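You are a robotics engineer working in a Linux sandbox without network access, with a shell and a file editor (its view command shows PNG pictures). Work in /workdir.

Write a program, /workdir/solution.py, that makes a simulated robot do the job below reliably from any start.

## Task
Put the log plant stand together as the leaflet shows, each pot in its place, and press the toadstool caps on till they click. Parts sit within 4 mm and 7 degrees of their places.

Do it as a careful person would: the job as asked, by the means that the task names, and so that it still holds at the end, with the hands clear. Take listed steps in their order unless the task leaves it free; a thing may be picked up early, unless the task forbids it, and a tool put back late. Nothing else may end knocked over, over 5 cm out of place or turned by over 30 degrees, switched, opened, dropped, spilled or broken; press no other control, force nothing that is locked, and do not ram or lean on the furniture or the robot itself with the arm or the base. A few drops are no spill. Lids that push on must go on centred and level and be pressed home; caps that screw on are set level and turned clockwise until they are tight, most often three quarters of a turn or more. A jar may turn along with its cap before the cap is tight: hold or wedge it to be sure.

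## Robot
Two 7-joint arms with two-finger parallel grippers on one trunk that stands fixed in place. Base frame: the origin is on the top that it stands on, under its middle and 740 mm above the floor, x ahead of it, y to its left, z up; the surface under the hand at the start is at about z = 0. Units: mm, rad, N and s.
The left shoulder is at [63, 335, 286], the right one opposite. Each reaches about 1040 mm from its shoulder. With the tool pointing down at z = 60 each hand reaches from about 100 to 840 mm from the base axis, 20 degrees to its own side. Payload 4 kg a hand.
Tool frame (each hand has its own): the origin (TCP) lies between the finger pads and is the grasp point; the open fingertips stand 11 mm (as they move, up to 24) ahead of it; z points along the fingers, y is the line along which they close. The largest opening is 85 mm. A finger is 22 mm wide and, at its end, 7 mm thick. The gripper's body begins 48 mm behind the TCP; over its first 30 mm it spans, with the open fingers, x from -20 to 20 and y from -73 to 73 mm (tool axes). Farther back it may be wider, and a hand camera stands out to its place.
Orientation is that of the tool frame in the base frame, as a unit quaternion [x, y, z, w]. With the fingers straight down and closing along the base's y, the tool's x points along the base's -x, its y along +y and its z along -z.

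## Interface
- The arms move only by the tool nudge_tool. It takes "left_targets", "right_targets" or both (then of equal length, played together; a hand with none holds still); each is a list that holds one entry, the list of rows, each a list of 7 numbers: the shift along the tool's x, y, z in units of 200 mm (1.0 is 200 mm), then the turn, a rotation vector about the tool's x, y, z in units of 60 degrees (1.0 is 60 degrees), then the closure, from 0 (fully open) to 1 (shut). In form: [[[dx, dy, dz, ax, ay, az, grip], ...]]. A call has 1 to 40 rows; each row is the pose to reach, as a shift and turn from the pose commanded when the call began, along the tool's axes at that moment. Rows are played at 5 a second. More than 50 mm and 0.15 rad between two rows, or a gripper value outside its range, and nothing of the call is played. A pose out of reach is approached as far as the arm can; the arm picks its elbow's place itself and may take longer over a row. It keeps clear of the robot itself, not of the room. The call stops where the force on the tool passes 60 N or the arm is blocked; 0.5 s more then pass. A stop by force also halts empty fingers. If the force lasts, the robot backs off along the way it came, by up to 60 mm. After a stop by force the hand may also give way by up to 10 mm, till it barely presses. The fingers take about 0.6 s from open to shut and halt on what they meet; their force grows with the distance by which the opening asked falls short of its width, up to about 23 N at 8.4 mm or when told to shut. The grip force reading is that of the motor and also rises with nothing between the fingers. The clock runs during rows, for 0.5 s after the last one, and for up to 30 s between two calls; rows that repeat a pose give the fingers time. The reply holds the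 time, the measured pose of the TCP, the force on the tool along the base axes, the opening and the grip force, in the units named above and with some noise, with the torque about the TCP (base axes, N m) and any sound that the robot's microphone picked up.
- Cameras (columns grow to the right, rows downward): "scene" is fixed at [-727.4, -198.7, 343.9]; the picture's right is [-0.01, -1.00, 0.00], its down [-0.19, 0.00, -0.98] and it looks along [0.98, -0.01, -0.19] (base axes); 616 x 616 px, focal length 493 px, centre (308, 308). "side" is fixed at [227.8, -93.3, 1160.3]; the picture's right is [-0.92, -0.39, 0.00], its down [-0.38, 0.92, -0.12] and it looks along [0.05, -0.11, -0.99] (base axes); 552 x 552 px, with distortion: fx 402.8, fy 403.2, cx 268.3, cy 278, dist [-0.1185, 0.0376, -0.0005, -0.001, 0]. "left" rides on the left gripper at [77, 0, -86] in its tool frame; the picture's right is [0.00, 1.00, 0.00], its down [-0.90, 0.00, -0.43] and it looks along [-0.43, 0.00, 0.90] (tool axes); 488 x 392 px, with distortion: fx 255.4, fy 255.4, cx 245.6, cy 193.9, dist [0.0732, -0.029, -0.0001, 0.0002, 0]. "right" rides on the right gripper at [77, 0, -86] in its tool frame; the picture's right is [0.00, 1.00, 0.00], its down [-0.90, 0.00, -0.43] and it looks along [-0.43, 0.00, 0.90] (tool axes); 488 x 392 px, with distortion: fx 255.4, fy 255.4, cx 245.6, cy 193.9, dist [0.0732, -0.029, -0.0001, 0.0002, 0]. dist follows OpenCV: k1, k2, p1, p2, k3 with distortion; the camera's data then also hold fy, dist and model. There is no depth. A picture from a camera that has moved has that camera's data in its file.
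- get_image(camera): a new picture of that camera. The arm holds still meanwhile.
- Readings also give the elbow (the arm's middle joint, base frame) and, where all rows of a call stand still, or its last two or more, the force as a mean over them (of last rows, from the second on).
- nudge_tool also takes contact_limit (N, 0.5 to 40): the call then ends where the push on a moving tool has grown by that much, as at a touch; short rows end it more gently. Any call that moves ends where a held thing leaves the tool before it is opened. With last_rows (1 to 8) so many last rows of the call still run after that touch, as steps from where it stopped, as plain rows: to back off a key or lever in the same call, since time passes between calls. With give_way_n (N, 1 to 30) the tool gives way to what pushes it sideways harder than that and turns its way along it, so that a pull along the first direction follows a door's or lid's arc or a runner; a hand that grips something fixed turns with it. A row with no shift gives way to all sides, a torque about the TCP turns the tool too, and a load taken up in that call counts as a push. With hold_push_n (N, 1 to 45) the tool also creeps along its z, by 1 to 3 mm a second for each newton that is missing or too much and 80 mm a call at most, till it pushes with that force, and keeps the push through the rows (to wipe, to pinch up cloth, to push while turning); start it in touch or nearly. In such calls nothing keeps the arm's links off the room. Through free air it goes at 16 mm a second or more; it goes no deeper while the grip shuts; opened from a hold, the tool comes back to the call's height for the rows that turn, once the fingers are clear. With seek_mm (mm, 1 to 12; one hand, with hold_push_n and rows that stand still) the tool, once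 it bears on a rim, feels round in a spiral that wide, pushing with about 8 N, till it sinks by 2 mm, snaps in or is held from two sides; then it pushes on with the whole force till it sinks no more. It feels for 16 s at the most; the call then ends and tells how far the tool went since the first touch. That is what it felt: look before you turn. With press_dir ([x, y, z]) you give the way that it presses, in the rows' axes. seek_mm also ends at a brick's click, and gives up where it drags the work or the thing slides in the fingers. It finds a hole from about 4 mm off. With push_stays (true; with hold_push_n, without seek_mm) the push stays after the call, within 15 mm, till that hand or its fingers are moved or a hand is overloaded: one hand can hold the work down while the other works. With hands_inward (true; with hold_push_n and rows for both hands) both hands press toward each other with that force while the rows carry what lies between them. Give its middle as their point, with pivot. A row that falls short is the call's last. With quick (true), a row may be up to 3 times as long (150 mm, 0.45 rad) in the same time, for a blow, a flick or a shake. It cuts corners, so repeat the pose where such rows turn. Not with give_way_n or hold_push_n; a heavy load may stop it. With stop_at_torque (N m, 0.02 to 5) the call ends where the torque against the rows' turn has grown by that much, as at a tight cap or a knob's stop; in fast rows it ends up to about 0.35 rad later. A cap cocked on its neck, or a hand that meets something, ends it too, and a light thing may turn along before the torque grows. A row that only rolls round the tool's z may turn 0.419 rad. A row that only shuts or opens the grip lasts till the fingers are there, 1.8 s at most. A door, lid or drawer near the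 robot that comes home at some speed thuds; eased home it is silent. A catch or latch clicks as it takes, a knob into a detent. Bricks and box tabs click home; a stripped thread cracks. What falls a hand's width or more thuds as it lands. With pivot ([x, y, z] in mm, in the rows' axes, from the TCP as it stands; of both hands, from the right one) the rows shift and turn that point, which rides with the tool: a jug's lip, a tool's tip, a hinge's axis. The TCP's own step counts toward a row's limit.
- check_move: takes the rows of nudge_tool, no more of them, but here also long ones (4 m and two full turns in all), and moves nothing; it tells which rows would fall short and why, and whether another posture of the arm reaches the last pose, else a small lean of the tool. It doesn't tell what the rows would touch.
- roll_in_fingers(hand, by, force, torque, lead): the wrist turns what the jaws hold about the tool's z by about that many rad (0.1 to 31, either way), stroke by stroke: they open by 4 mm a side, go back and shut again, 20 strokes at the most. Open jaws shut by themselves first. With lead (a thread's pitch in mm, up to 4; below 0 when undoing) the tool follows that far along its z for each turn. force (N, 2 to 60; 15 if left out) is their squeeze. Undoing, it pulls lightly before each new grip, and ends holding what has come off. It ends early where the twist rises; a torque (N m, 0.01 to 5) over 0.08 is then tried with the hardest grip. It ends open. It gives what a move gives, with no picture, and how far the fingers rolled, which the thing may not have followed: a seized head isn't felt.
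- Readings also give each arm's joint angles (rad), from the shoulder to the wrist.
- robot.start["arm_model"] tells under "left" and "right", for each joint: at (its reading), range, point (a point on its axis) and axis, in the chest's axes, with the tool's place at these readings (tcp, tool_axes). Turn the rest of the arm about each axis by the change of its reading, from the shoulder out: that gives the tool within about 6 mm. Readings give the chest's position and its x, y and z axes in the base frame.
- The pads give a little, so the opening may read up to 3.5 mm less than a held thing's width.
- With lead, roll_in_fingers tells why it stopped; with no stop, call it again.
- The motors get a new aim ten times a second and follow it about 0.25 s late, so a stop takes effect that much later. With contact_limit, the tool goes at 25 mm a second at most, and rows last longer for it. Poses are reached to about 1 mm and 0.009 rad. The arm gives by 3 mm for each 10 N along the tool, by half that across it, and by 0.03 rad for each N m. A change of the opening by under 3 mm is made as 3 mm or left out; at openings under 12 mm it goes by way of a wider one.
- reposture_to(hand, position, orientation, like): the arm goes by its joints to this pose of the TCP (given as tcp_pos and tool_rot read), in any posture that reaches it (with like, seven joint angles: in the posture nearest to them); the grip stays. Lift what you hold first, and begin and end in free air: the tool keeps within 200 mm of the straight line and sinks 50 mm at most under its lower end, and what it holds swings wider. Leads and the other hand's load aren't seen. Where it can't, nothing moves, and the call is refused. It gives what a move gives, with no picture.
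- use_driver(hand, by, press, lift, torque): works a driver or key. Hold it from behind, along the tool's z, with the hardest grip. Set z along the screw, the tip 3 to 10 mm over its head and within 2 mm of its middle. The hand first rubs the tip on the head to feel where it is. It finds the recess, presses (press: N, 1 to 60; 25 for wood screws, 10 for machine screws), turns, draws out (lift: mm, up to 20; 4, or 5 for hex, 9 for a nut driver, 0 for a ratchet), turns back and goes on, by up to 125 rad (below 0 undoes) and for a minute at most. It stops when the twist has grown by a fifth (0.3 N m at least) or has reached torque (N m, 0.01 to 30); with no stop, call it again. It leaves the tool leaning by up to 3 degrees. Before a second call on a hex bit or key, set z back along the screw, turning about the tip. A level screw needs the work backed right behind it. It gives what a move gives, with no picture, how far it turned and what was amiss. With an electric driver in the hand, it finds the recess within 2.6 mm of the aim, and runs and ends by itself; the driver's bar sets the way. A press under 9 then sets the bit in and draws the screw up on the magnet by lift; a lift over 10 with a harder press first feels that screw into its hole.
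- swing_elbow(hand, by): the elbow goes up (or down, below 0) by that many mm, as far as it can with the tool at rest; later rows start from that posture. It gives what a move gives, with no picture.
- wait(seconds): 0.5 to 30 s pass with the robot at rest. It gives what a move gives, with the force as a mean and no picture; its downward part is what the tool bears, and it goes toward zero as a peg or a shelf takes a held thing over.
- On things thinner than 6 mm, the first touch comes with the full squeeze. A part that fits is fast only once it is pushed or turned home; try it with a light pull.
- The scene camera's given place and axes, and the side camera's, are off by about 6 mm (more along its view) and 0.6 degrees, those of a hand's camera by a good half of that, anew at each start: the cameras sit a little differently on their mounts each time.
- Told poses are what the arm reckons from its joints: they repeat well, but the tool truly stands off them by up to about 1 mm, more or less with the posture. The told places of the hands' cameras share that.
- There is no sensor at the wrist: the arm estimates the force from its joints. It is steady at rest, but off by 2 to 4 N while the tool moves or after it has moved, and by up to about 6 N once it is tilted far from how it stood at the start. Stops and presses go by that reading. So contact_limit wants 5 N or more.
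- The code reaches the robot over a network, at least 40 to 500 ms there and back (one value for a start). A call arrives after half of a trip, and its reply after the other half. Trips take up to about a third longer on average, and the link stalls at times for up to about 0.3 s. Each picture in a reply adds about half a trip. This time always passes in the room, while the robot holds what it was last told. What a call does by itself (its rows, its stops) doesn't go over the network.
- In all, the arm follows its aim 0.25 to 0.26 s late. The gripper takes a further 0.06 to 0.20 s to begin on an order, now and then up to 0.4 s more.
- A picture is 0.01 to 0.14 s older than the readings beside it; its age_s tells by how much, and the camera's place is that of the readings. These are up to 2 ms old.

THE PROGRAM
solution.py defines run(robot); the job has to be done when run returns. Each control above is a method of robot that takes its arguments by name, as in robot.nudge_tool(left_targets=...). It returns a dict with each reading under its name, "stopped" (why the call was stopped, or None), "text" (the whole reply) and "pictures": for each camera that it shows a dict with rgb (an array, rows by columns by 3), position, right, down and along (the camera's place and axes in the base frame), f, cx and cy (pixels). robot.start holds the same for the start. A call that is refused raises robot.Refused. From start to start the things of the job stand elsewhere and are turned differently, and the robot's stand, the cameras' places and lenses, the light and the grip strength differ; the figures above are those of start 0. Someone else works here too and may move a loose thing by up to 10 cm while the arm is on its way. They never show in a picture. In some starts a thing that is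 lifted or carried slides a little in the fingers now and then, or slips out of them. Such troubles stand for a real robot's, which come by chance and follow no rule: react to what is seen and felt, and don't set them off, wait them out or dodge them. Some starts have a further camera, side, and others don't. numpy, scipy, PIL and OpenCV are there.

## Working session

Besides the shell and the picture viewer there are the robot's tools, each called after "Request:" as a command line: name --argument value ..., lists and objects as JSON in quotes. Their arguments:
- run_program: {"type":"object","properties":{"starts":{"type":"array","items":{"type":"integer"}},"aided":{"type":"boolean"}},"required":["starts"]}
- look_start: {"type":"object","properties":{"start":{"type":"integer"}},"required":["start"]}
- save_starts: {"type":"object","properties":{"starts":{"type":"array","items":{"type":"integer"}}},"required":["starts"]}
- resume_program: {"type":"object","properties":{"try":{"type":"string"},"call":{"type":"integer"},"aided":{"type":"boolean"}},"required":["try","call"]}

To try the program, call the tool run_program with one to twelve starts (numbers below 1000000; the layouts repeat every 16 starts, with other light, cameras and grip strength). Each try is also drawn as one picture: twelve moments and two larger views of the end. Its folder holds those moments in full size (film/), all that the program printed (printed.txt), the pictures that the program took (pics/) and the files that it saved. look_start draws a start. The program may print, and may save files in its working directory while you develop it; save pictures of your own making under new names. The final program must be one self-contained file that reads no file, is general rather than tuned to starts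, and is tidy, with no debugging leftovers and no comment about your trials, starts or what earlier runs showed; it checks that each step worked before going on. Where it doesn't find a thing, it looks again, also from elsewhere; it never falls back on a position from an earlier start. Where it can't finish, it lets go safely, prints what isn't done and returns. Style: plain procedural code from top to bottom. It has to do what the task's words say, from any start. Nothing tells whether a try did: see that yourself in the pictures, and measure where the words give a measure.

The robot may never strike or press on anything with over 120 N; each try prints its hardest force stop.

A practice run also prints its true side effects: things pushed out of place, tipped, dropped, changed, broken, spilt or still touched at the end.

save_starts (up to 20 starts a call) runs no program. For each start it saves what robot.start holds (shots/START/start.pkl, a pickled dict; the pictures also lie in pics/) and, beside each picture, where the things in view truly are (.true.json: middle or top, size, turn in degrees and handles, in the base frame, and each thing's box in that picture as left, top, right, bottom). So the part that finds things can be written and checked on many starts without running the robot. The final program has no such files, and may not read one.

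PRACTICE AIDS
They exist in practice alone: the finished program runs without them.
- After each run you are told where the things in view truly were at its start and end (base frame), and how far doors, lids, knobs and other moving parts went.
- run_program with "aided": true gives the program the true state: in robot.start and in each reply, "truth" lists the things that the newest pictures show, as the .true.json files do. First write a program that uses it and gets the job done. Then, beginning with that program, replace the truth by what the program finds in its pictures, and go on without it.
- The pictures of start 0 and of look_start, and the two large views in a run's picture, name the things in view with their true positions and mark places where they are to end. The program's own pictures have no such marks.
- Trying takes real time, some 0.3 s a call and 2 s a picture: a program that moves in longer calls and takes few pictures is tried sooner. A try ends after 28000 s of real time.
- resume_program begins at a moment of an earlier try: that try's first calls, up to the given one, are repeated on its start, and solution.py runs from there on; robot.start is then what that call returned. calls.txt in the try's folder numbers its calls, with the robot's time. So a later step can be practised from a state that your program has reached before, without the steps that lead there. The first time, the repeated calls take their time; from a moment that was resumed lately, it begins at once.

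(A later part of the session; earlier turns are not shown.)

```bash
cd /workdir; cat src/p4_plan.py src/p5_stock.py
```

```text
# ---------------------------------------------------------------- choosing grips

def open_gap(kind):
    return SHAPES[kind]["width"] + 18


def pad_reach(cosine):
    """How far a fingertip reaches past the point that it pinches, along a line at this cosine to the finger."""
    return 6 * np.abs(cosine) + 11 * np.sqrt(np.maximum(1 - cosine ** 2, 0))


def over_floor(kind, positions, tools, floor):
    """These TCP positions, raised where the fingertips that hold such a part would touch the floor."""
    down = -tools[..., 2, 2]
    lowest = floor + 1 + pad_reach(down) + (tip_ahead(SHAPES[kind]["width"]) - 6) * down
    return positions + np.maximum(lowest - positions[..., 2], 0)[..., None] * UP


def grip_positions(part, tools):
    """Where the TCP stands when the fingers, turned like this, hold the part."""
    shape, fingers = SHAPES[part.kind], tools[..., 2]
    pinch = part.foot + (shape["grip"] + pad_reach(fingers @ part.axis))[..., None] * part.axis
    floor = part.foot[2] - foot_height(part.kind, part.axis)
    return over_floor(part.kind, pinch - (tip_ahead(shape["width"]) - 6) * fingers, tools, floor)


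def set_positions(held, places, tools):
    """Where the TCP stands when the held part rests on these places."""
    feet = places + foot_height(held.kind, tools.reshape(-1, 3, 3)[0] @ held.axis) * UP
    return over_floor(held.kind, feet - tools @ held.foot, tools, places[..., 2])


def in_hand(part, position, tool):
    """The part in the tool's frame; the jaws turn it square to their line of closing."""
    return make_part(part.kind, (part.foot - position) @ tool, unit(part.axis @ tool * [1, 0, 1]))


def held_part(arm):
    return make_part(arm.held.kind, arm.position + arm.rot @ arm.held.foot, arm.rot @ arm.held.axis)


def righting_tilt(axis):
    """The tool's tilt that stands a part with this axis in the hand upright, or the nearest, and what then lacks."""
    wanted = np.arctan2(axis[..., 0], -axis[..., 2])
    tilt = np.clip(wanted, TILTS.min(), TILTS.max())
    return tilt, np.abs(wanted - tilt)


def approaches(job, arm, positions, tools, balls, held_balls, part):
    """Ways straight down to these poses at a part: each has its postures at the top and the bottom, and a cost."""
    but = [part, job.slab] if to_slab(job, positions[0] * [1, 1, 0]) < 0 else [part]
    gaps = np.min([hand_clearance(job, positions + h * UP, tools, balls, -100, but) for h in (0, 15, 35, 60, 90)], 0)
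    gaps[hand_clearance(job, positions, tools, balls, 0, [part]) < -1.5] = -1
    sight = positions[:, None] + np.linspace(0.35, 0.8, 4)[:, None] * (tools @ CAMERA_AT)[:, None]
    hidden = to_work(job, sight, but).min(1) < 8
    lifts = np.zeros(len(positions))
    for lift in (90, 125, 165, 210):
        going_on = (lifts == 0) & (gaps > 0)
        if going_on.any():
            top = hand_clearance(job, positions[going_on] + lift * UP, tools[going_on], held_balls, -100, but)
            gaps[going_on] = np.minimum(gaps[going_on], np.maximum(top, 1))
            lifts[going_on] = np.where((top > 18) | (lift == 210), lift, 0)
    usable = np.flatnonzero(gaps > 0)
    tops, which = postures(arm, positions[usable] + lifts[usable, None] * UP, tools[usable])
    which = usable[which]
    q, gap, room = tops, gaps[which], joint_room(arm, tops)
    for share in (1, 0.66, 0.33, -0.05):
        if not len(q):
            break
        q, reached = follow(arm, q, positions[which] + share * lifts[which, None] * UP, tools[which], 3)
        room = np.minimum(room, joint_room(arm, q))
        gap = np.minimum(gap, arm_clearance(job, arm, q, balls, alone=True))
        good = reached & (room > 0.07) & (gap > 0) & (np.abs(q[:, 3]) > 0.3)
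        q, tops, which, gap, room = q[good], tops[good], which[good], gap[good], room[good]
    cost = 6 * np.exp(-gap / 7) + 10 * np.maximum(0.3 - room, 0) + lifts[which] / 150 + 3 * hidden[which]
    cost += job.unease * job.random.random(len(positions))[which]
    return [SimpleNamespace(arm=arm, part=part, top=tops[k], bottom=q[k], position=positions[i], tool=tools[i], lift=lifts[i], cost=cost[k])
            for k, i in enumerate(which)]


def ways_to_take(job, arm, part, tilt):
    tools = tool_down(YAWS + np.arctan2(part.axis[1], part.axis[0]), tilt)
    tools = tools[np.abs(tools[:, :, 1] @ part.axis) < 0.27]
    positions = grip_positions(part, tools)
    holding = hand_balls(SHAPES[part.kind]["width"], in_hand(part, positions[0], tools[0]))
    return approaches(job, arm, positions, tools, hand_balls(open_gap(part.kind)), holding, part)


def ways_to_set(job, arm, held, places, part=None):
    """Ways to stand the held part on one of these places."""
    tools = tool_down(np.tile(YAWS, len(places)), righting_tilt(held.axis)[0])
    positions = set_positions(held, np.repeat(places, len(YAWS), 0), tools)
    holding = hand_balls(SHAPES[held.kind]["width"], held)
    return approaches(job, arm, positions, tools, hand_balls(open_gap(held.kind)), holding, part)


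def total_cost(way):
    return way.cost + 0.7 * joint_distance(way.top, way.arm.q)


def plan_grips(job, parts, seat=None):
    """Ways to take one of these parts so that the same hand can stand it on the seat, or else on the table."""
    plans = []
    for tilt in TILTS if seat is None else TILTS[:5]:
        if seat is not None and plans and min(map(total_cost, plans)) < 4 + 4 * abs(tilt):
            break
        for part in parts:
            for arm in job.arms.values():
                takes = ways_to_take(job, arm, part, tilt)
                if takes and seat is not None:
                    puts = ways_to_set(job, arm, in_hand(part, takes[0].position, takes[0].tool), seat[None], part)
                    tops, costs = np.array([put.top for put in puts]), np.array([put.cost for put in puts])
                    takes = takes if puts else []
                for take in takes:
                    put_tilt, lacking = righting_tilt(part.axis @ take.tool)
                    take.cost += 2 * (tilt ** 2 + put_tilt ** 2) + 2 * abs(tilt) + 25 * lacking
                    take.cost += 0 if seat is None else (joint_distance(take.top, tops) + costs).min()
                plans += takes
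    return plans


def ways_to_press(job, cap):
    """Ways to bring shut fingertips down on a cap."""
    ways = []
    for tilt in TILTS[:3]:
        tools = tool_down(YAWS, tilt)
        positions = cap.foot + (SHAPES["cap"]["height"] + 7 * abs(np.sin(tilt))) * UP - tip_ahead(0) * tools[:, :, 2]
        for arm in job.arms.values():
            ways += approaches(job, arm, positions, tools, hand_balls(0), hand_balls(0), cap)
        if ways:
            break
    return ways


def free_places(job):
    """Some places on the table that are near the slab and well clear of everything."""
    cells = table_cells(job, 30, 450, -700) + 10 * UP
    room = np.minimum.reduce([to_work(job, cells), to_room(job, cells) - 30, to_robot(job, cells) - 30])
    worth = np.minimum(room, 110) - 0.3 * np.linalg.norm(cells[:, :2] - job.slab[:2], axis=1) + job.random.normal(0, 12, len(cells))
    return cells[np.argsort(np.where(room > 55, -worth, 1000 - room))[:10]] * [1, 1, 0]


# ---------------------------------------------------------------- taking stock

def table_cells(job, pitch, half_width, front):
    return on_table(job.wall, np.mgrid[-half_width:half_width:pitch, front:-30:pitch].reshape(2, -1).T)


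def seat_of(job, step):
    _, peg, height = STEPS[step]
    return on_table(job.slab, PEGS[peg], height)


def survey(job, scatter):
    """Views of the whole table top; with scatter (mm), from new places and sides."""
    views = []
    for spot in SURVEY_SPOTS:
        yaws = YAWS[:12] + job.random.uniform(0, 2 * np.pi) if scatter else YAWS
        for spread in (scatter, scatter + 70):
            arm = bring_camera(job, job.arms.values(), on_table(job.wall, job.random.normal(spot, spread)), tool_down(yaws), 380)
            if arm is not None:
                views.append(look(job, arm.hand))
                break
    return views


def look_round(job, arms, spot, height, tilt=0.0):
    """Views of a spot from three sides."""
    views, first = [], job.random.uniform(0, 2 * np.pi)
    for side in range(3):
        yaws = first + np.radians(120 * side + np.arange(-45, 46, 15))
        for higher, lean in ((0, tilt), (45, tilt), (45, 0.0), (100, 0.0)):
            arm = bring_camera(job, arms, spot, tool_down(yaws, lean), height + higher)
            if arm is not None:
                views.append(look(job, arm.hand))
                break
    return views


def find_leaflet(job):
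    """Finds the leaflet, and by it roughly the wall. The hands turn their cameras round till it shows."""
    for attempt in range(5):
        views = [look(job, camera) for camera in job.robot.start["pictures"] if attempt or camera != "side"]
        job.leaflet = search_leaflet(job, views, (450, 0, -np.pi / 2), (350, 600, np.pi / 2), 20000 * (1 + attempt))
        if job.leaflet is not None:
            job.wall = np.append(on_table(job.leaflet, (0, 120))[:2], job.leaflet[2])
            return
        for arm in job.arms.values():
            rolled = np.append(arm.q[:6], (arm.q[6] + 3.8) % 5.2 - 2.6)
            run_path(job, arm, [rolled])
    raise Setback("the leaflet is not to be seen")


def balance_colours(job, views):
    for hand, arm in job.arms.items():
        own = [view for view in views if view.hand == hand]
        if own:
            arm.white = table_colour(own)
        for view in own:
            develop(view, arm.white)


def calibrate(job, views, height):
    """Adds views of the slab by each hand to these, and finds from them how the cameras sit on the hands."""
    earlier = len(views)
    for arm in job.arms.values():
        views += look_round(job, [arm], on_table(job.slab, (0, 0), SLAB_TOP), height)
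    balance_colours(job, views)
    fit = fit_slab(job, views, job.slab, 6, calibrate=True)
    if np.any((fit.counts > 40)[earlier:] & (fit.shares < 0.4)[earlier:]):
        raise Setback("the views of the slab disagree")
    job.slab = fit.pose
    for arm, mount in zip(job.arms.values(), fit.mounts):
        arm.mount = mount


def get_bearings(job):
    """Finds the room, the slab and the parts, and calibrates the hands' cameras."""
    if job.leaflet is None:
        find_leaflet(job)
    views = survey(job, 60 * (job.unease > 0))
    balance_colours(job, views)
    leaflet = search_leaflet(job, views, job.leaflet, (25, 25, 0.1), 300)
    job.leaflet = job.leaflet if leaflet is None else leaflet
    job.wall, job.wall_doubt = find_wall(job, views), 0.01
    job.slab = search_slab(job, views, on_table(job.wall, (0, -420))[:2], 450)
    if job.slab is None:
        raise Setback("the slab is not to be seen")
    calibrate(job, views, 300)
    find_loose_parts(job, views)
    job.floor = 45
    calibrate(job, views, 170)


def track_slab(job, views, doubt):
    """Brings the slab's pose, and that of the parts on it, up to date; tells how far it has gone."""
    fit = fit_slab(job, views, job.slab, doubt)
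    if fit.counts.sum() < 15:
        return 0.0
    if fit.shares @ fit.counts < 0.45 * fit.counts.sum():
        rough = search_slab(job, views, job.slab[:2], 130 + 40 * job.unease)
        fit = None if rough is None else fit_slab(job, views, rough, 5)
        if fit is None or fit.shares @ fit.counts < max(0.6 * fit.counts.sum(), 45):
            raise Setback("the slab is not where it was")
    gone = np.linalg.norm(on_table(fit.pose, list(PEGS.values())) - on_table(job.slab, list(PEGS.values())), axis=1).max()
    job.slab = fit.pose
    for part in job.parts:
        if part.step is not None:
            part.foot = seat_of(job, part.step)
    return gone


def is_there(fit):
    return fit.edges > 0.3 and fit.colours > -0.6


def is_seated(job, part, views):
    """Whether the views leave no doubt that the part is on its seat, or don't show that seat."""
    snug = refit(job, part, views, on_the_flat(1))
    askew = refit(job, part, views, ANY_WAY)
    off = np.linalg.norm(askew.foot - part.foot) > 4 or askew.axis[2] < np.cos(np.radians(7))
    return not snug.seen or (is_there(snug) and not (off and snug.seen > 1.5 and askew.merit > snug.merit + 0.25))


def stack_on(job, peg):
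    return sorted((part for part in job.parts if part.step is not None and STEPS[part.step][1] == peg), key=lambda part: part.step)


def forget(job, part):
    job.parts = [other for other in job.parts if other is not part]


def missing_kinds(job):
    known = [part.kind for part in job.parts] + [arm.held.kind for arm in job.arms.values() if arm.held is not None]
    return [kind for kind in SHAPES if known.count(kind) < sum(step[0] == kind for step in STEPS)]


def open_steps(job):
    """For each peg, the first step that is not done."""
    done = [part.step for part in job.parts]
    left = [[step for step, (_, on, _) in enumerate(STEPS) if on == peg and step not in done] for peg in PEGS]
    return sorted(steps[0] for steps in left if steps)


def candidates(job, views, fallen):
    """Fits of the missing parts to the views: standing on the table, or with fallen anywhere and in any pose."""
    cells = table_cells(job, 5, 720 if fallen else 560, -800)
    masks = [mask_of(job, view) for view in views]
    if not fallen:
        cells = cells[to_slab(job, cells) > 0]
        for view, mask in zip(views, masks):
            blot(view, mask, np.vstack([on_table(job.slab, slab_outline()[0] * 1.08, z) for z in (0, SLAB_TOP)]))
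    fits = []
    for kind in missing_kinds(job):
        places = likely_places(job, kind, views, masks, cells, [UP] + (rest_axes(kind) if fallen else []))
        fits += [refit(job, part, views, resting_freedom(part, 4)) for part in places[:6]]
        if fallen:
            fits += [refit(job, make_part(kind, seat_of(job, step)), views, ANY_WAY) for step in open_steps(job)]
    return sorted(fits, key=lambda fit: -fit.merit)


def search_parts(job, views):
    """Notes the loose parts that the views show beyond doubt; gives the likeliest places of those still missing."""
    job.parts = [part for part in job.parts if part.step is not None]
    hunches = {}
    for fallen in (False, True):
        for fit in candidates(job, views, fallen) if missing_kinds(job) else ():
            shape = SHAPES[fit.kind]
            taken = any(to_part(middle_of(fit), part) < min(shape["radius"], shape["height"] / 2) - 9 for part in job.parts)
            if taken or fit.kind not in missing_kinds(job):
                continue
            if fit.merit > shape["sure"] and fit.edges > 0.35:
                job.parts.append(fit)
            elif fallen:
                hunches.setdefault(fit.kind, middle_of(fit))
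    return [spot for kind, spot in hunches.items() if kind in missing_kinds(job)]


def find_loose_parts(job, views):
    """Finds the loose parts in these views; for those that don't show, looks closer and from elsewhere."""
    hunches, more = search_parts(job, views), []
    for attempt in range(4):
        if not missing_kinds(job):
            break
        if attempt % 2:
            views, more = survey(job, 90), []
        for spot in hunches[:2] if attempt % 2 == 0 else ():
            more += look_round(job, job.arms.values(), spot, 230 + spot[2])
        hunches = search_parts(job, views + more)
    for part in job.parts:
        for step in open_steps(job) if part.step is None else ():
            seated = make_part(STEPS[step][0], seat_of(job, step), UP, step)
            if seated.kind == part.kind and np.linalg.norm(seated.foot - part.foot) < 3 and part.axis[2] > 0.995:
                part.foot, part.axis, part.step = seated.foot, UP, step


def take_stock(job):
    """Looks at the slab and at what is on it and, if the hands are free, finds all loose parts anew."""
    views = look_round(job, job.arms.values(), on_table(job.slab, (0, 0), 70), 340, tilt=-0.3)
    if not views:
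        raise Setback("no camera gets to the slab")
    track_slab(job, views, 3)
    for peg in PEGS:
        for part in reversed(stack_on(job, peg)):
            if is_seated(job, part, views):
                break
            forget(job, part)
    if open_steps(job) and all(arm.held is None for arm in job.arms.values()):
        find_loose_parts(job, views + survey(job, 0))
```

```bash
cd /workdir; cat src/p6_job.py; cat dev/spy.py dev/rp.py dev/sum.py dev/v2.py dev/world.py
```

```text
# ---------------------------------------------------------------- handling the parts

def go_over(job, ways, gap=None):
    """Takes an arm to the top of the best of these ways that it can get to, and gives that way; else None."""
    for way in sorted(ways, key=total_cost)[:24:4]:
        if gap is not None and abs(way.arm.gap - gap) > 3:
            slide(job, way.arm, closure=closure_for(gap))
        if travel(job, way.arm, way.top, [way.bottom]):
            way.arm.clear_z = way.position[2] + way.lift
            return way
    return None


def sight(job, arm, part):
    """Makes sure that a loose part near the hand is still there, and brings its pose up to date."""
    view = look(job, arm.hand)
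    fit = fit_part(job, part, [view], [mask_of(job, view, part)], resting_freedom(part, 4))
    if not is_there(fit):
        raise Setback("the %s is not where it was" % part.kind)
    part.foot, part.axis = fit.foot, fit.axis


def fit_held(job, arm, view, freedom):
    return fit_part(job, held_part(arm), [view], [np.ones_like(view.free)], freedom)


def take(job, way):
    """Goes down on a part, looking at it on the way, grips it, measures it in the fingers and lifts it."""
    arm, part = way.arm, way.part
    over_part = hull_of(part)[:, 2].max() + 36 - way.position[2]
    sight(job, arm, part)
    move(job, arm, grip_positions(part, way.tool) + min(over_part, way.lift) * UP, way.tool)
    sight(job, arm, part)
    move(job, arm, grip_positions(part, way.tool), way.tool, step=5, contact_limit=10)
    sight(job, arm, part)
    if np.linalg.norm(grip_positions(part, way.tool) - arm.aim) > 1.5:
        move(job, arm, grip_positions(part, way.tool), way.tool, step=5, contact_limit=10)
    slide(job, arm, closure=1)
    if abs(arm.gap - SHAPES[part.kind]["width"]) > 5:
        slide(job, arm, closure=closure_for(open_gap(part.kind)))
        raise Setback("the fingers missed the %s" % part.kind)
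    forget(job, part)
    arm.held = in_hand(part, arm.position, arm.rot)
    arm.held.foot[1] = 0
    fit = fit_held(job, arm, look(job, arm.hand), resting_freedom(part, 2))
    if fit.edges > 0.25:
        arm.held = in_hand(fit, arm.position, arm.rot)
    rise(job, arm)


def fetch(job, step):
    """Takes a part for this step. What lies on the slab, has fallen or can't go there at once is taken to be set down."""
    loose = [part for part in job.parts if part.step is None]
    strays = [part for part in loose if to_slab(job, part.foot * [1, 1, 0]) < 0]
    wanted = [part for part in loose if part.kind == STEPS[step][0]]
    standing = [part for part in wanted if part.axis[2] > 0.99]
    for parts, errand in ((strays, None), (standing, step), (wanted, None)):
        way = parts and go_over(job, plan_grips(job, parts, None if errand is None else seat_of(job, errand)),
                                max(open_gap(part.kind) for part in parts))
        if way:
            way.arm.errand = errand
            return take(job, way)
    raise Setback("no hand gets at the %s" % STEPS[step][0])


def check_hold(job, arm, view):
    """Measures how the held part has slid in the fingers; tells whether it is still held as it was taken."""
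    if has_lost(arm):
        raise Setback("the %s left the hand" % arm.held.kind)
    slid = fit_held(job, arm, view, [[0, 0, 8, 0, 0, 0]])
    pad = np.array([[*(5 * arm.rot[:, 0]), 0, 0, 0], [*(6 * arm.rot[:, 2]), 0, 0, 0], [0, 0, 0, *(0.15 * arm.rot[:, 1])]])
    turned = fit_held(job, arm, view, pad)
    best = turned if turned.merit > slid.merit + 0.3 else slid
    if best.edges > 0.25:
        arm.held = in_hand(best, arm.position, arm.rot)
    return best is slid


def release(job, arm):
    slide(job, arm, closure=closure_for(open_gap(arm.held.kind)))
    if arm.gap < SHAPES[arm.held.kind]["width"] + 8:
        take_readings(job, job.robot.wait(seconds=1))
    arm.held = None
    rise(job, arm)


def stands_off(job, arm, step):
    """How far the held part is above its seat."""
    check_hold(job, arm, look(job, arm.hand))
    return held_part(arm).foot[2] - seat_of(job, step)[2]


def seat(job, arm):
    """Carries the held part over its seat, feels it down onto it, lets go and sees that it sits."""
    step, kind = arm.errand, arm.held.kind
    way = None
    if step in open_steps(job) and abs(arm.gap - SHAPES[kind]["width"]) < 5:
        way = go_over(job, ways_to_set(job, arm, arm.held, seat_of(job, step)[None]))
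    if way is None:
        arm.errand = None
        return
    for height, doubt in ((SHAPES[kind]["socket"] + 14, 2), (None, 1)):
        view = look(job, arm.hand)
        if not check_hold(job, arm, view) or track_slab(job, [view], doubt) > 8:
            return rise(job, arm)
        target = set_positions(arm.held, seat_of(job, step), way.tool)
        move(job, arm, np.append(target[:2], arm.aim[2]) if height is None else target + height * UP, way.tool)
    clicks = job.clicks
    slide(job, arm, target - 5 * UP, step=4, contact_limit=6)
    slide(job, arm, np.append(arm.aim[:2], target[2] - 5), step=2, contact_limit=10 if kind == "cap" else 14)
    if stands_off(job, arm, step) > 3.5:
        slide(job, arm, dwell=10, hold_push_n=10, seek_mm=4, press_dir=(-UP @ arm.aim_rot).tolist())
        if stands_off(job, arm, step) > 3.5:
            arm.errand = None
            raise Setback("the %s did not go onto its seat" % kind)
    part = make_part(kind, seat_of(job, step), UP, step)
    part.clicked = job.clicks > clicks
    job.parts.append(part)
    release(job, arm)
    view = look(job, arm.hand)
    track_slab(job, [view], 2)
    if not is_seated(job, part, [view]):
        raise Setback("the %s doesn't seem to sit on its seat" % kind)
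    job.unease = 0


def set_down(job, arm):
    """Stands the held part on a free place of the table; if it can't be turned far enough, it topples upright."""
    check_hold(job, arm, look(job, arm.hand))
    way = go_over(job, ways_to_set(job, arm, arm.held, free_places(job)))
    if way is None:
        raise Setback("there is no place to set the %s down" % arm.held.kind)
    move(job, arm, way.position + 25 * UP, way.tool)
    slide(job, arm, way.position - 3 * UP, step=3, contact_limit=7)
    if has_lost(arm):
        raise Setback("the %s left the hand" % arm.held.kind)
    part = make_part(arm.held.kind, middle_of(held_part(arm)) * [1, 1, 0])
    job.parts.append(part)
    release(job, arm)
    sight(job, arm, part)


def press(job, cap):
    """Presses a cap with shut fingertips, a little harder each time, till it clicks."""
    way = go_over(job, ways_to_press(job, cap), 0)
    if way is None:
        raise Setback("no hand gets at the cap")
    arm, offset = way.arm, way.position - cap.foot
    move(job, arm, way.position + 25 * UP, way.tool)
    view = look(job, arm.hand)
    if track_slab(job, [view], 1) > 8:
        return rise(job, arm)
    if not is_seated(job, cap, [view]):
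        raise Setback("the cap is not on its stalk")
    move(job, arm, cap.foot + offset + 8 * UP, way.tool)
    clicks, at_rest = job.clicks, arm.force[2]
    slide(job, arm, cap.foot + offset - 3 * UP, step=2, contact_limit=10)
    for _ in range(7):
        if job.clicks > clicks or arm.force[2] - at_rest > 36 or arm.position[2] < (cap.foot + offset)[2] - 7:
            break
        slide(job, arm, arm.aim - 2.5 * UP)
    cap.clicked = job.clicks > clicks
    rise(job, arm)
    if not cap.clicked:
        raise Setback("the cap did not click")


# ---------------------------------------------------------------- the job

def next_step(job):
    """The first of the leaflet's steps that is left and can be done, or None."""
    loose = [part.kind for part in job.parts if part.step is None]
    steps = [step for step in open_steps(job) if STEPS[step][0] in loose]
    steps += [part.step for part in job.parts if part.kind == "cap" and part.step is not None and not part.clicked]
    return min((step for step in steps if job.tries[step] < MOST_TRIES), default=None)


def advance(job):
    """Does the next thing that is to be done; False when nothing is left."""
    holder = next((arm for arm in job.arms.values() if arm.held is not None), None)
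    step = next_step(job)
    if not job.ready:
        get_bearings(job)
        job.ready, job.stale, job.unease = True, False, 0
    elif job.stale or (holder is None and step is None and not job.checked):
        take_stock(job)
        job.stale, job.checked = False, holder is None
    elif holder is not None and holder.errand is None:
        set_down(job, holder)
    elif holder is not None:
        job.tries[holder.errand] += 1
        seat(job, holder)
    elif step is not None:
        job.tries[step] += 1
        job.checked = False
        cap = next((part for part in job.parts if part.step == step), None)
        fetch(job, step) if cap is None else press(job, cap)
    else:
        return False
    return True


def recover(job):
    """After a setback: lets things come to rest and takes the hands up and clear."""
    job.stale, job.unease = True, job.unease + 1
    take_readings(job, job.robot.wait(seconds=2))
    for arm in job.arms.values():
        if has_lost(arm):
            arm.held = None
        if arm.clear_z > arm.position[2] + 4:
            slide(job, arm, np.append(arm.aim[:2], arm.clear_z))


def let_go(job, arm):
    """Lowers what a hand still holds till it rests, opens, and goes back up."""
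    arm.clear_z = arm.aim[2]
    for _ in range(3):
        if slide(job, arm, np.append(arm.aim[:2], max(arm.aim[2] - 190, 10)), step=5, contact_limit=7)["stopped"]:
            break
    slide(job, arm, closure=closure_for(open_gap(arm.held.kind)))
    slide(job, arm, np.append(arm.aim[:2], arm.clear_z))


def run(robot):
    job = SimpleNamespace(
        robot=robot, arms={hand: make_arm(robot.start, hand) for hand in HANDS}, random=np.random.default_rng(0),
        models={kind: make_model(shape["profile"]) for kind, shape in SHAPES.items()},
        leaflet=None, wall=None, wall_doubt=0.07, floor=130, slab=None, parts=[],
        ready=False, stale=False, checked=False, unease=0, clicks=0, tries=[0] * len(STEPS))
    take_readings(job, robot.start)
    for arm in job.arms.values():
        arm.aim, arm.aim_rot = arm.position, arm.rot
    for _ in range(150):
        try:
            if job.unease > 15 or not advance(job):
                break
        except Setback as setback:
            print("Setback:", setback)
            recover(job)
    for arm in job.arms.values():
        if arm.held is not None:
            let_go(job, arm)
    done = [part.step for part in job.parts if part.kind != "cap" or part.clicked]
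    undone = ["%s (%s peg)" % STEPS[step][:2] for step in range(len(STEPS)) if step not in done]
    print("Not done: " + ", ".join(undone) if undone else "The plant stand is put together.")


# ================================================================ development wrapper
import pickle,time,traceback,sys
KIND={'toadstool stalk':'stalk','toadstool cap':'cap','log saucer':'saucer'}
LOG=[]; G=SimpleNamespace(job=None,stage='',keep=False)
np.set_printoptions(linewidth=220,suppress=True,precision=2)
class Spy:
    def __init__(s,robot): s.r=robot; s.start=robot.start; s.Refused=robot.Refused; s.last=robot.start; s.truth=robot.start.get('truth'); s.n=0
    def __getattr__(s,name):
        f=getattr(s.r,name)
        def call(**kw):
            s.n+=1
            try: r=f(**kw)
            except s.Refused as e:
                print('REFUSED',s.n,name,e); raise
            if 'truth' in r: s.truth=r['truth']
            if 'time_s' in r:
                s.last=r
                h=kw.get('hand') or ('left' if 'left_targets' in kw else 'right')
                extra=[l for l in r['text'].split('\n') if not l.startswith(('stopped','time_s','left_','right_','chest','left joints','right joints'))]
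                opt={k:v for k,v in kw.items() if k not in('left_targets','right_targets','hand','position','orientation','like','press_dir')}
                dq=np.abs(np.array(kw['like'])-r[h+'_joint angles']).max().round(2) if 'like' in kw else ''
                print('   ',s.n,name[:5],h[0],r['time_s'],r[h+'_tcp_pos'],'F',r[h+'_ft_force'],'gap',r[h+'_finger_gap'],r[h+'_finger_force'],dq,opt or '',extra or '','STOP '+r['stopped'].replace('the force on the tool changed by as much as was asked','contact')[:90].split('; the commanded')[0] if r['stopped'] else '')
            elif name=='get_image':
                j=G.job; cam=kw['camera']
                state=None if j is None else pickle.dumps(dict(parts=j.parts,slab=j.slab,leaflet=j.leaflet,wall=j.wall,arms={h:dict(mount=a.mount,white=a.white,held=a.held) for h,a in j.arms.items()}))
                p=dict(r['pictures'][cam]); p.pop('rgb') if not G.keep else None
                LOG.append(dict(n=s.n,sum=int(r['pictures'][cam]['rgb'].sum()),pic=p,cam=cam,tag=G.stage,state=state,read={k:v for k,v in s.last.items() if k not in('pictures','truth','arm_model')},truth=r.get('truth')))
            return r
        return call
def true_of(kind,middle):
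    T=[t for t in G.job.robot.truth or [] if KIND.get(t['name'],t['name'])==kind]
    if not T: return ''
    t=min(T,key=lambda t:np.linalg.norm(np.array(t['centre'])-middle))
    return 'err %s tilt %s'%((middle-t['centre']).round(1),t['tilt'])
def say_part(p):
    s='%s mid %s tilt %.0f'%(p.kind,middle_of(p).round(0),np.degrees(np.arccos(np.clip(p.axis[2],-1,1))))
    if hasattr(p,'merit'): s+=' e%.2f c%.2f s%.1f'%(p.edges,p.colours,p.seen)
    return s+' '+true_of(p.kind,middle_of(p))
def hook(name,before=None,after=None,stage=False):
    f=globals()[name]
    def g(*a,**k):
        old=G.stage
        if stage: G.stage=name
        if before: before(*a,**k)
        t=time.process_time()
        try: r=f(*a,**k)
        finally: G.stage=old
        if after: after(r,time.process_time()-t,*a,**k)
        return r
    globals()[name]=g
def slab_err(pose):
    for t in G.job.robot.truth or []:
        if 'slab' in t['name']:
            d=(pose-[*t['centre'][:2],np.radians(t['yaw'])])*[1,1,57.3]; d[2]=(d[2]+180)%360-180; return d.round(1)
def set_job(job): G.job=job
hook('advance',before=set_job)
for nm in ('get_bearings','take_stock','set_down','press','survey','look_round','find_leaflet','recover'): hook(nm,before=lambda *a,nm=nm,**k:print('>>',nm,'pic',len(LOG)),stage=True)
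hook('fetch',before=lambda job,step:print('>> fetch',step,STEPS[step],'pic',len(LOG)),stage=True)
hook('seat',before=lambda job,arm:print('>> seat',arm.errand,arm.hand,'pic',len(LOG)),stage=True)
hook('go_over',after=lambda w,t,job,ways,*a:print('  way',len(ways),None if w is None else (w.arm.hand,'tilt',round(float(np.degrees(righting_tilt(UP@w.tool)[0]))),'cost',round(float(w.cost),1),'lift',int(w.lift)),'cpu %.1f'%t))
hook('plan_grips',after=lambda r,t,*a:print('  plan_grips',len(r),'cpu %.1f'%t))
hook('fit_slab',after=lambda f,t,*a,**k:print('  slab',f.pose.round(2),'err',slab_err(f.pose),'n',f.counts.astype(int),'sh',f.shares,'cpu %.1f'%t,*(['\n    strains',f.strains.round(1),'mounts',(f.mounts/[1,1,1,.003,.003,.003]).round(1).tolist()] if k.get('calibrate') else [])))
hook('search_flat',after=lambda r,t,*a:print('  search_flat',r[0].round(2),round(float(r[1]),2),'cpu %.1f'%t))
hook('candidates',after=lambda r,t,job,views,fallen:print('  candidates fallen' if fallen else '  candidates',len(views),'cpu %.1f'%t,*['\n      '+say_part(p) for p in r[:(8 if fallen else 17)]]))
hook('search_parts',after=lambda r,t,job,views:print('  FOUND missing',missing_kinds(job),'hunches',r,*['\n      '+say_part(p) for p in job.parts if p.step is None and p.axis[2]<0.99]))
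hook('is_seated',after=lambda r,t,job,part,views:print('  is_seated',r,say_part(part)))
_fit=fit_part
def fit_part(job,part,views,masks,freedom,*a):
    r=_fit(job,part,views,masks,freedom,*a)
    if sys._getframe(1).f_code.co_name in('sight','fit_held') or sys._getframe(2).f_code.co_name=='is_seated': print('    fit',len(freedom),'moved',(middle_of(r)-middle_of(part)).round(1),say_part(r))
    return r
_run=run
def run(robot):
    t=time.time(); c=time.process_time()
    try: _run(Spy(robot))
    except Exception: print('CRASH',traceback.format_exc())
    import resource; print('REAL %.0f CPU %.0f pics %d MB %d'%(time.time()-t,time.process_time()-c,len(LOG),resource.getrusage(0).ru_maxrss/1024))
    pickle.dump(LOG,open('log.pkl','wb')); print('\n'*3000)
"""replay of logs written by dev/spy.py"""
import sys; sys.path.insert(0,'/workdir/dev')
from world import *
import time
NS=types.SimpleNamespace
np.set_printoptions(linewidth=220,suppress=True,precision=2)
def rlog(run):
    L=pickle.load(open(f'/workdir/runs/{run}/log.pkl','rb'))
    num=lambda f:int(f.split('/')[-1].split('_')[0])
    F=sorted([f for f in glob.glob(f'/workdir/runs/{run}/pics/*.png') if num(f)>0],key=num)[-len(L):]
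    for f,e in zip(F,L): e['file']=f; e['pic'].pop('rgb',None); e['run']=run
    return L
def rgb_of(e): return np.ascontiguousarray(cv2.imread(e['file'])[...,::-1])
def new_job(S,run):
    n=int(run.split('start')[1].split('_')[0])%16
    job=true_job(S,n); job.random=np.random.default_rng(0)
    if not hasattr(S,'_models'): S._models={k:S.make_model(v['profile']) for k,v in S.SHAPES.items()}
    job.models=S._models; return job
def restore(S,job,e):
    st=pickle.loads(e['state']); job.parts,job.slab,job.leaflet,job.wall=st['parts'],st['slab'],st['leaflet'],st['wall']
    for h,a in job.arms.items(): a.__dict__.update(st['arms'][h])
    S.take_readings(job,e['read'])
def view_at(S,job,e,like=None):
    restore(S,job,e)
    if like is not None:
        st=pickle.loads(like['state'])
        for h,a in job.arms.items(): a.mount,a.white=st['arms'][h]['mount'],st['arms'][h]['white']
    job.robot=NS(get_image=lambda camera:dict(pictures={camera:dict(e['pic'],rgb=rgb_of(e))}))
    return S.look(job,e['cam'])
def draw(S,job,im,v,p,col=(0,255,255),Z=1):
    fr=S.frames_of(p.axis); pts,_=S.outlines(job.models[p.kind],(v.eye-p.foot)@fr)
    for q in (S.project(v,pts@fr.T+p.foot)+0.5)*Z-0.5:
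        if np.abs(q).max()<3000: cv2.circle(im,tuple(np.int32(q*16)),8*Z,col,-1,cv2.LINE_AA,4)
"""summary of runs: python dev/sum.py 011"""
import sys,glob,re,pickle,numpy as np
sys.path.insert(0,'/workdir/dev')
for d in sorted(glob.glob('/workdir/runs/%s_*'%sys.argv[1]),key=lambda d:int(re.findall(r'start(\d+)',d)[0])):
    T=open(d+'/printed.txt').read(); lines=[l for l in T.split('\n') if l]
    calls=open(d+'/calls.txt').read().strip().split('\n')
    print(d.split('/')[-1],calls[-1].split(' s ')[0],'seeks',T.count('seek_mm'),'snaps',T.count('heard: snap'),'set_down',T.count('>> set_down'),'|',*[l for l in lines if l.startswith(('REAL','Not done','The plant'))])
    pic=''
    for l in lines:
        if l.startswith('>>'): pic=l
        if l.startswith(('Setback','CRASH','REFUSED')) or ('STOP' in l and 'contact' not in l.split('STOP')[1] and 'sank' not in l): print('      ',pic[3:],'::',l.strip()[:200])
from rp import *
L=rlog(sys.argv[1]); ims=[]
for i in eval(sys.argv[2]):
    im=rgb_of(L[i]); cv2.putText(im,f"{i} {L[i]['cam']} {L[i]['tag']}",(5,18),0,0.6,(255,255,0),2); ims.append(im)
sheet(ims,int(sys.argv[3]) if len(sys.argv)>3 else 3,'/workdir/view/v.png')
import sys; sys.path.insert(0,'/workdir/dev')
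from common import *
import glob,types
def build(files=None):
    src=''.join(open(f).read() for f in sorted(files or glob.glob('/workdir/src/p*.py')))
    m=types.ModuleType('S'); open('/tmp/S_build.py','w').write(src); exec(compile(src,'/tmp/S_build.py','exec'),m.__dict__); return m
KIND={'toadstool stalk':'stalk','toadstool cap':'cap','log saucer':'saucer'}
def true_job(S,n):
    s=load(n); T=truth(n); NS=types.SimpleNamespace
    job=NS(arms={h:S.make_arm(s,h) for h in S.HANDS},parts=[],floor=45,wall_doubt=0.01,clicks=0,unease=0)
    for h,a in job.arms.items(): a.q=np.array(s[h+'_joint angles'])
    for t in T:
        c=t['centre']; k=KIND.get(t['name'],t['name'])
        if 'leaflet' in k:
            job.leaflet=np.array([c[0],c[1],np.radians(t['yaw'])]); a=np.radians(-45 if abs(t['yaw']+45)<10 else -90)
            job.wall=np.array([c[0]-120*np.sin(a),c[1]+120*np.cos(a),a])
        elif 'slab' in k: job.slab=np.array([c[0],c[1],np.radians(t['yaw'])])
        elif k in S.SHAPES: job.parts.append(NS(kind=k,foot=np.array([c[0],c[1],0.]),axis=S.UP.copy(),step=None))
    return job
```

```bash
cd /workdir; cat src/p3c_room.py
```

```text
# ---------------------------------------------------------------- finding the leaflet, the wall and the slab

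def search_flat(job, score, middle, spread, count, size):
    """The pose (x, y, yaw) that scores best, and its score: many are tried, and the best are varied ever less."""
    poses = np.array(middle) + np.array(spread) * job.random.uniform(-1, 1, (count, 3))
    for step, keep in zip((20, 14, 9, 6, 4, 2, 0), (120, 60, 30, 15, 8, 4, 1)):
        scores = np.concatenate([score(some.T[..., None]) for some in np.array_split(poses, len(poses) // 500 + 1)])
        best = poses[np.argsort(-scores)[:keep]]
        poses = np.vstack([best, np.repeat(best, 20, 0) + job.random.normal(0, step, (20 * keep, 3)) * [1, 1, 1 / size]])
    return best[0], scores.max()


def darkness_of(view):
    return -np.log(blurred(view.rgb[..., 2], (0.008 if view.hand else 0.012) * view.focal[0]) + 15)


def search_leaflet(job, views, middle, spread, count):
    """The leaflet's pose within this range, or None if the views don't show it."""
    across, up = (a.ravel() for a in np.meshgrid(np.arange(-202, 205, 15), np.arange(8, 305, 15)))
    printed = np.max([dark * np.clip((1 - np.hypot((across - u) / a, (up - v) / b)) * min(a, b) / 12 + 0.5, 0, 1)
                      for u, v, a, b, dark in DRAWINGS], 0)
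    maps = [np.dstack([darkness_of(view), view.free]) for view in views]

    def score(poses):
        points = np.float32(on_table(poses, np.column_stack([across, up / 2 - 100]), 0.866 * up))
        total = 0
        for view, image in zip(views, maps):
            dark, free = np.moveaxis(pick(image, project(view, points)), -1, 0)
            free = free > 0.999
            shown = free.sum(1, keepdims=True) + 1e-6
            a, b = ((v - (v * free).sum(1, keepdims=True) / shown) * free for v in (dark, printed))
            likeness = (a * b).sum(1) / np.sqrt(((a * a).sum(1) + 1) * ((b * b).sum(1) + 1))
            total += likeness * np.abs(likeness) * shown[:, 0] / len(up)
        return total

    pose, best = search_flat(job, score, middle, spread, count, 170)
    return pose if best > 0.3 else None


def find_wall(job, views):
    """The line, behind the leaflet, where the light table top meets the dark wall."""
    along = np.arange(-800, 800, 10.0)
    guess = np.append(on_table(job.leaflet, (0, 120))[:2], job.leaflet[2])
    maps = [np.dstack([darkness_of(view), mask_of(job, view)]) for view in views]

    def score(poses):
        total = -np.abs(in_frame(guess, on_table(poses, (0, 0)))[:, 0]).sum(1) / 4 - 60 * np.abs(poses[2, :, 0] - guess[2])
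        for view, image in zip(views, maps):
            front, back = (pick(image, project(view, on_table(poses, np.column_stack([along, 0 * along + y])))) for y in (-9, 9))
            free = np.minimum(front[..., 1], back[..., 1]) > 0.999
            total += (np.clip(back[..., 0] - front[..., 0], 0, 1.3) * free).sum(1) * (1 if view.hand else 0.5)
        return total

    return search_flat(job, score, guess, (30, 30, 0.08), 600, 600)[0]


def slab_outline():
    """Points round the slab's pale face, and the outward way at each."""
    radius = CubicSpline(np.arange(0, 361, 10), SLAB_RADII + SLAB_RADII[:1], bc_type="periodic")
    points = radius(np.arange(144) * 2.5)[:, None] * ring(144)[:, :2]
    return points, unit(np.roll(points, -1, 0) - np.roll(points, 1, 0))[:, ::-1] * [1, -1]


def search_slab(job, views, middle, spread):
    """Roughly where the slab lies within this area; None if the views don't show it."""
    points, outward = slab_outline()
    spots = np.vstack([points[::6] - 7 * outward[::6], points[3::6] + 14 * outward[3::6], points[::18] / 2,
                       SLAB_LEAF + 4 * ring(4)[:, :2]])
    weights = np.repeat([[1, 0], [-0.6, 0], [1, 0], [0, 2]], [24, 24, 8, 4], 0)
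    maps = [np.dstack([vote(view.colours[list(COLOURS).index(name)]) * mask_of(job, view) for name in ("tan", "moss")]) for view in views]

    def score(poses):
        placed = on_table(poses, spots, SLAB_TOP)
        return sum((pick(image, project(view, placed)) * weights).sum((1, 2)) for view, image in zip(views, maps))

    pose, best = search_flat(job, score, (*middle, 0), (spread, spread, np.pi), int(spread ** 2 / 25) + 2000, 40)
    return pose if best > 22 else None


def slab_edges(view, mask, slab, reach):
    """The outline's points at which the wood's edge shows within reach, how far out, and how many are in sight."""
    points, outward = slab_outline()
    steps = np.arange(-reach - 2, reach + 2.1, 0.25)
    pixels = project(view, on_table(slab, points[:, None] + steps[:, None] * outward[:, None], SLAB_TOP))
    warmth, in_view = pick(view.warmth, pixels), pick(mask, pixels).min(1) > 0.99
    drop, steps = warmth[:, :-8] - warmth[:, 8:], steps[4:-4]
    steepest = steps[drop.argmax(1)]
    weights = np.maximum(drop - drop.max(1, keepdims=True) / 2, 0) * (np.abs(steps - steepest[:, None]) < 2.5)
    found = in_view & (np.abs(steepest) < reach + 1) & (drop.max(1) > 0.06)
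    return points[found], outward[found], (weights @ steps)[found] / weights[found].sum(1), in_view.sum()


def fit_slab(job, views, slab, doubt, calibrate=False):
    """Fits the slab's outline to the views, from a pose that may be off by doubt.

    With calibrate, the cameras' mounts are fitted too, and a small error in the arm's pose at each view.
    Gives the pose, and for each view the number of points in sight and the share of them that fit."""
    masks = [mask_of(job, view) for view in views]
    spreads = np.concatenate([[doubt, doubt, doubt / 100], np.repeat([3.5, 0.0075] * 2 + [0.5, 0.0015] * len(views), 3) * calibrate])
    state = np.zeros(len(spreads))
    nudges = np.diag([0.1, 0.1, 0.001] + [0.1] * 3 + [0.001] * 3)
    for reach in np.geomspace(max(2.5 * doubt, 3), 2, 20 if calibrate else 7):
        rows, misses, fits = [np.eye(len(state))], [-state], []
        change = state * spreads
        for i, (view, mask) in enumerate(zip(views, masks)):
            shared, own = 3 + 6 * HANDS.index(view.hand) + np.arange(6), 15 + 6 * i + np.arange(6)
            pose, mount = slab + change[:3], job.arms[view.hand].mount * (not calibrate) + change[shared] + change[own]
            points, outward, off, count = slab_edges(remount(view, mount), mask, pose, reach)
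            at, across, along = (project(view, on_table(pose, points + way, SLAB_TOP)) for way in (0, outward, outward[:, ::-1] * [1, -1]))
            normal = unit(along - at)[:, ::-1] * [1, -1]
            miss = off * np.sum((across - at) * normal, 1)
            slopes = [np.sum((project(remount(view, mount + d[3:]), on_table(pose + d[:3], points, SLAB_TOP)) - at) * normal, 1) / d.sum()
                      for d in nudges]
            row = np.zeros((len(points), len(state)))
            row[:, np.concatenate([[0, 1, 2], shared, own])] = np.column_stack(slopes + slopes[3:])
            weight = 1 / (0.8 * np.hypot(1, off / (0.25 * reach)))
            rows.append(row * spreads * weight[:, None])
            misses.append(miss * weight)
            fits.append((count, np.sum(np.abs(off) < 1) / max(count, 1), np.abs(state[own]).max()))
            remount(view, mount)
        state += np.linalg.lstsq(np.vstack(rows), np.concatenate(misses), rcond=None)[0]
    change = state * spreads
    counts, shares, strains = np.array(fits).T
    return SimpleNamespace(pose=slab + change[:3], mounts=change[3:15].reshape(2, 6), counts=counts, shares=shares, strains=strains)
```

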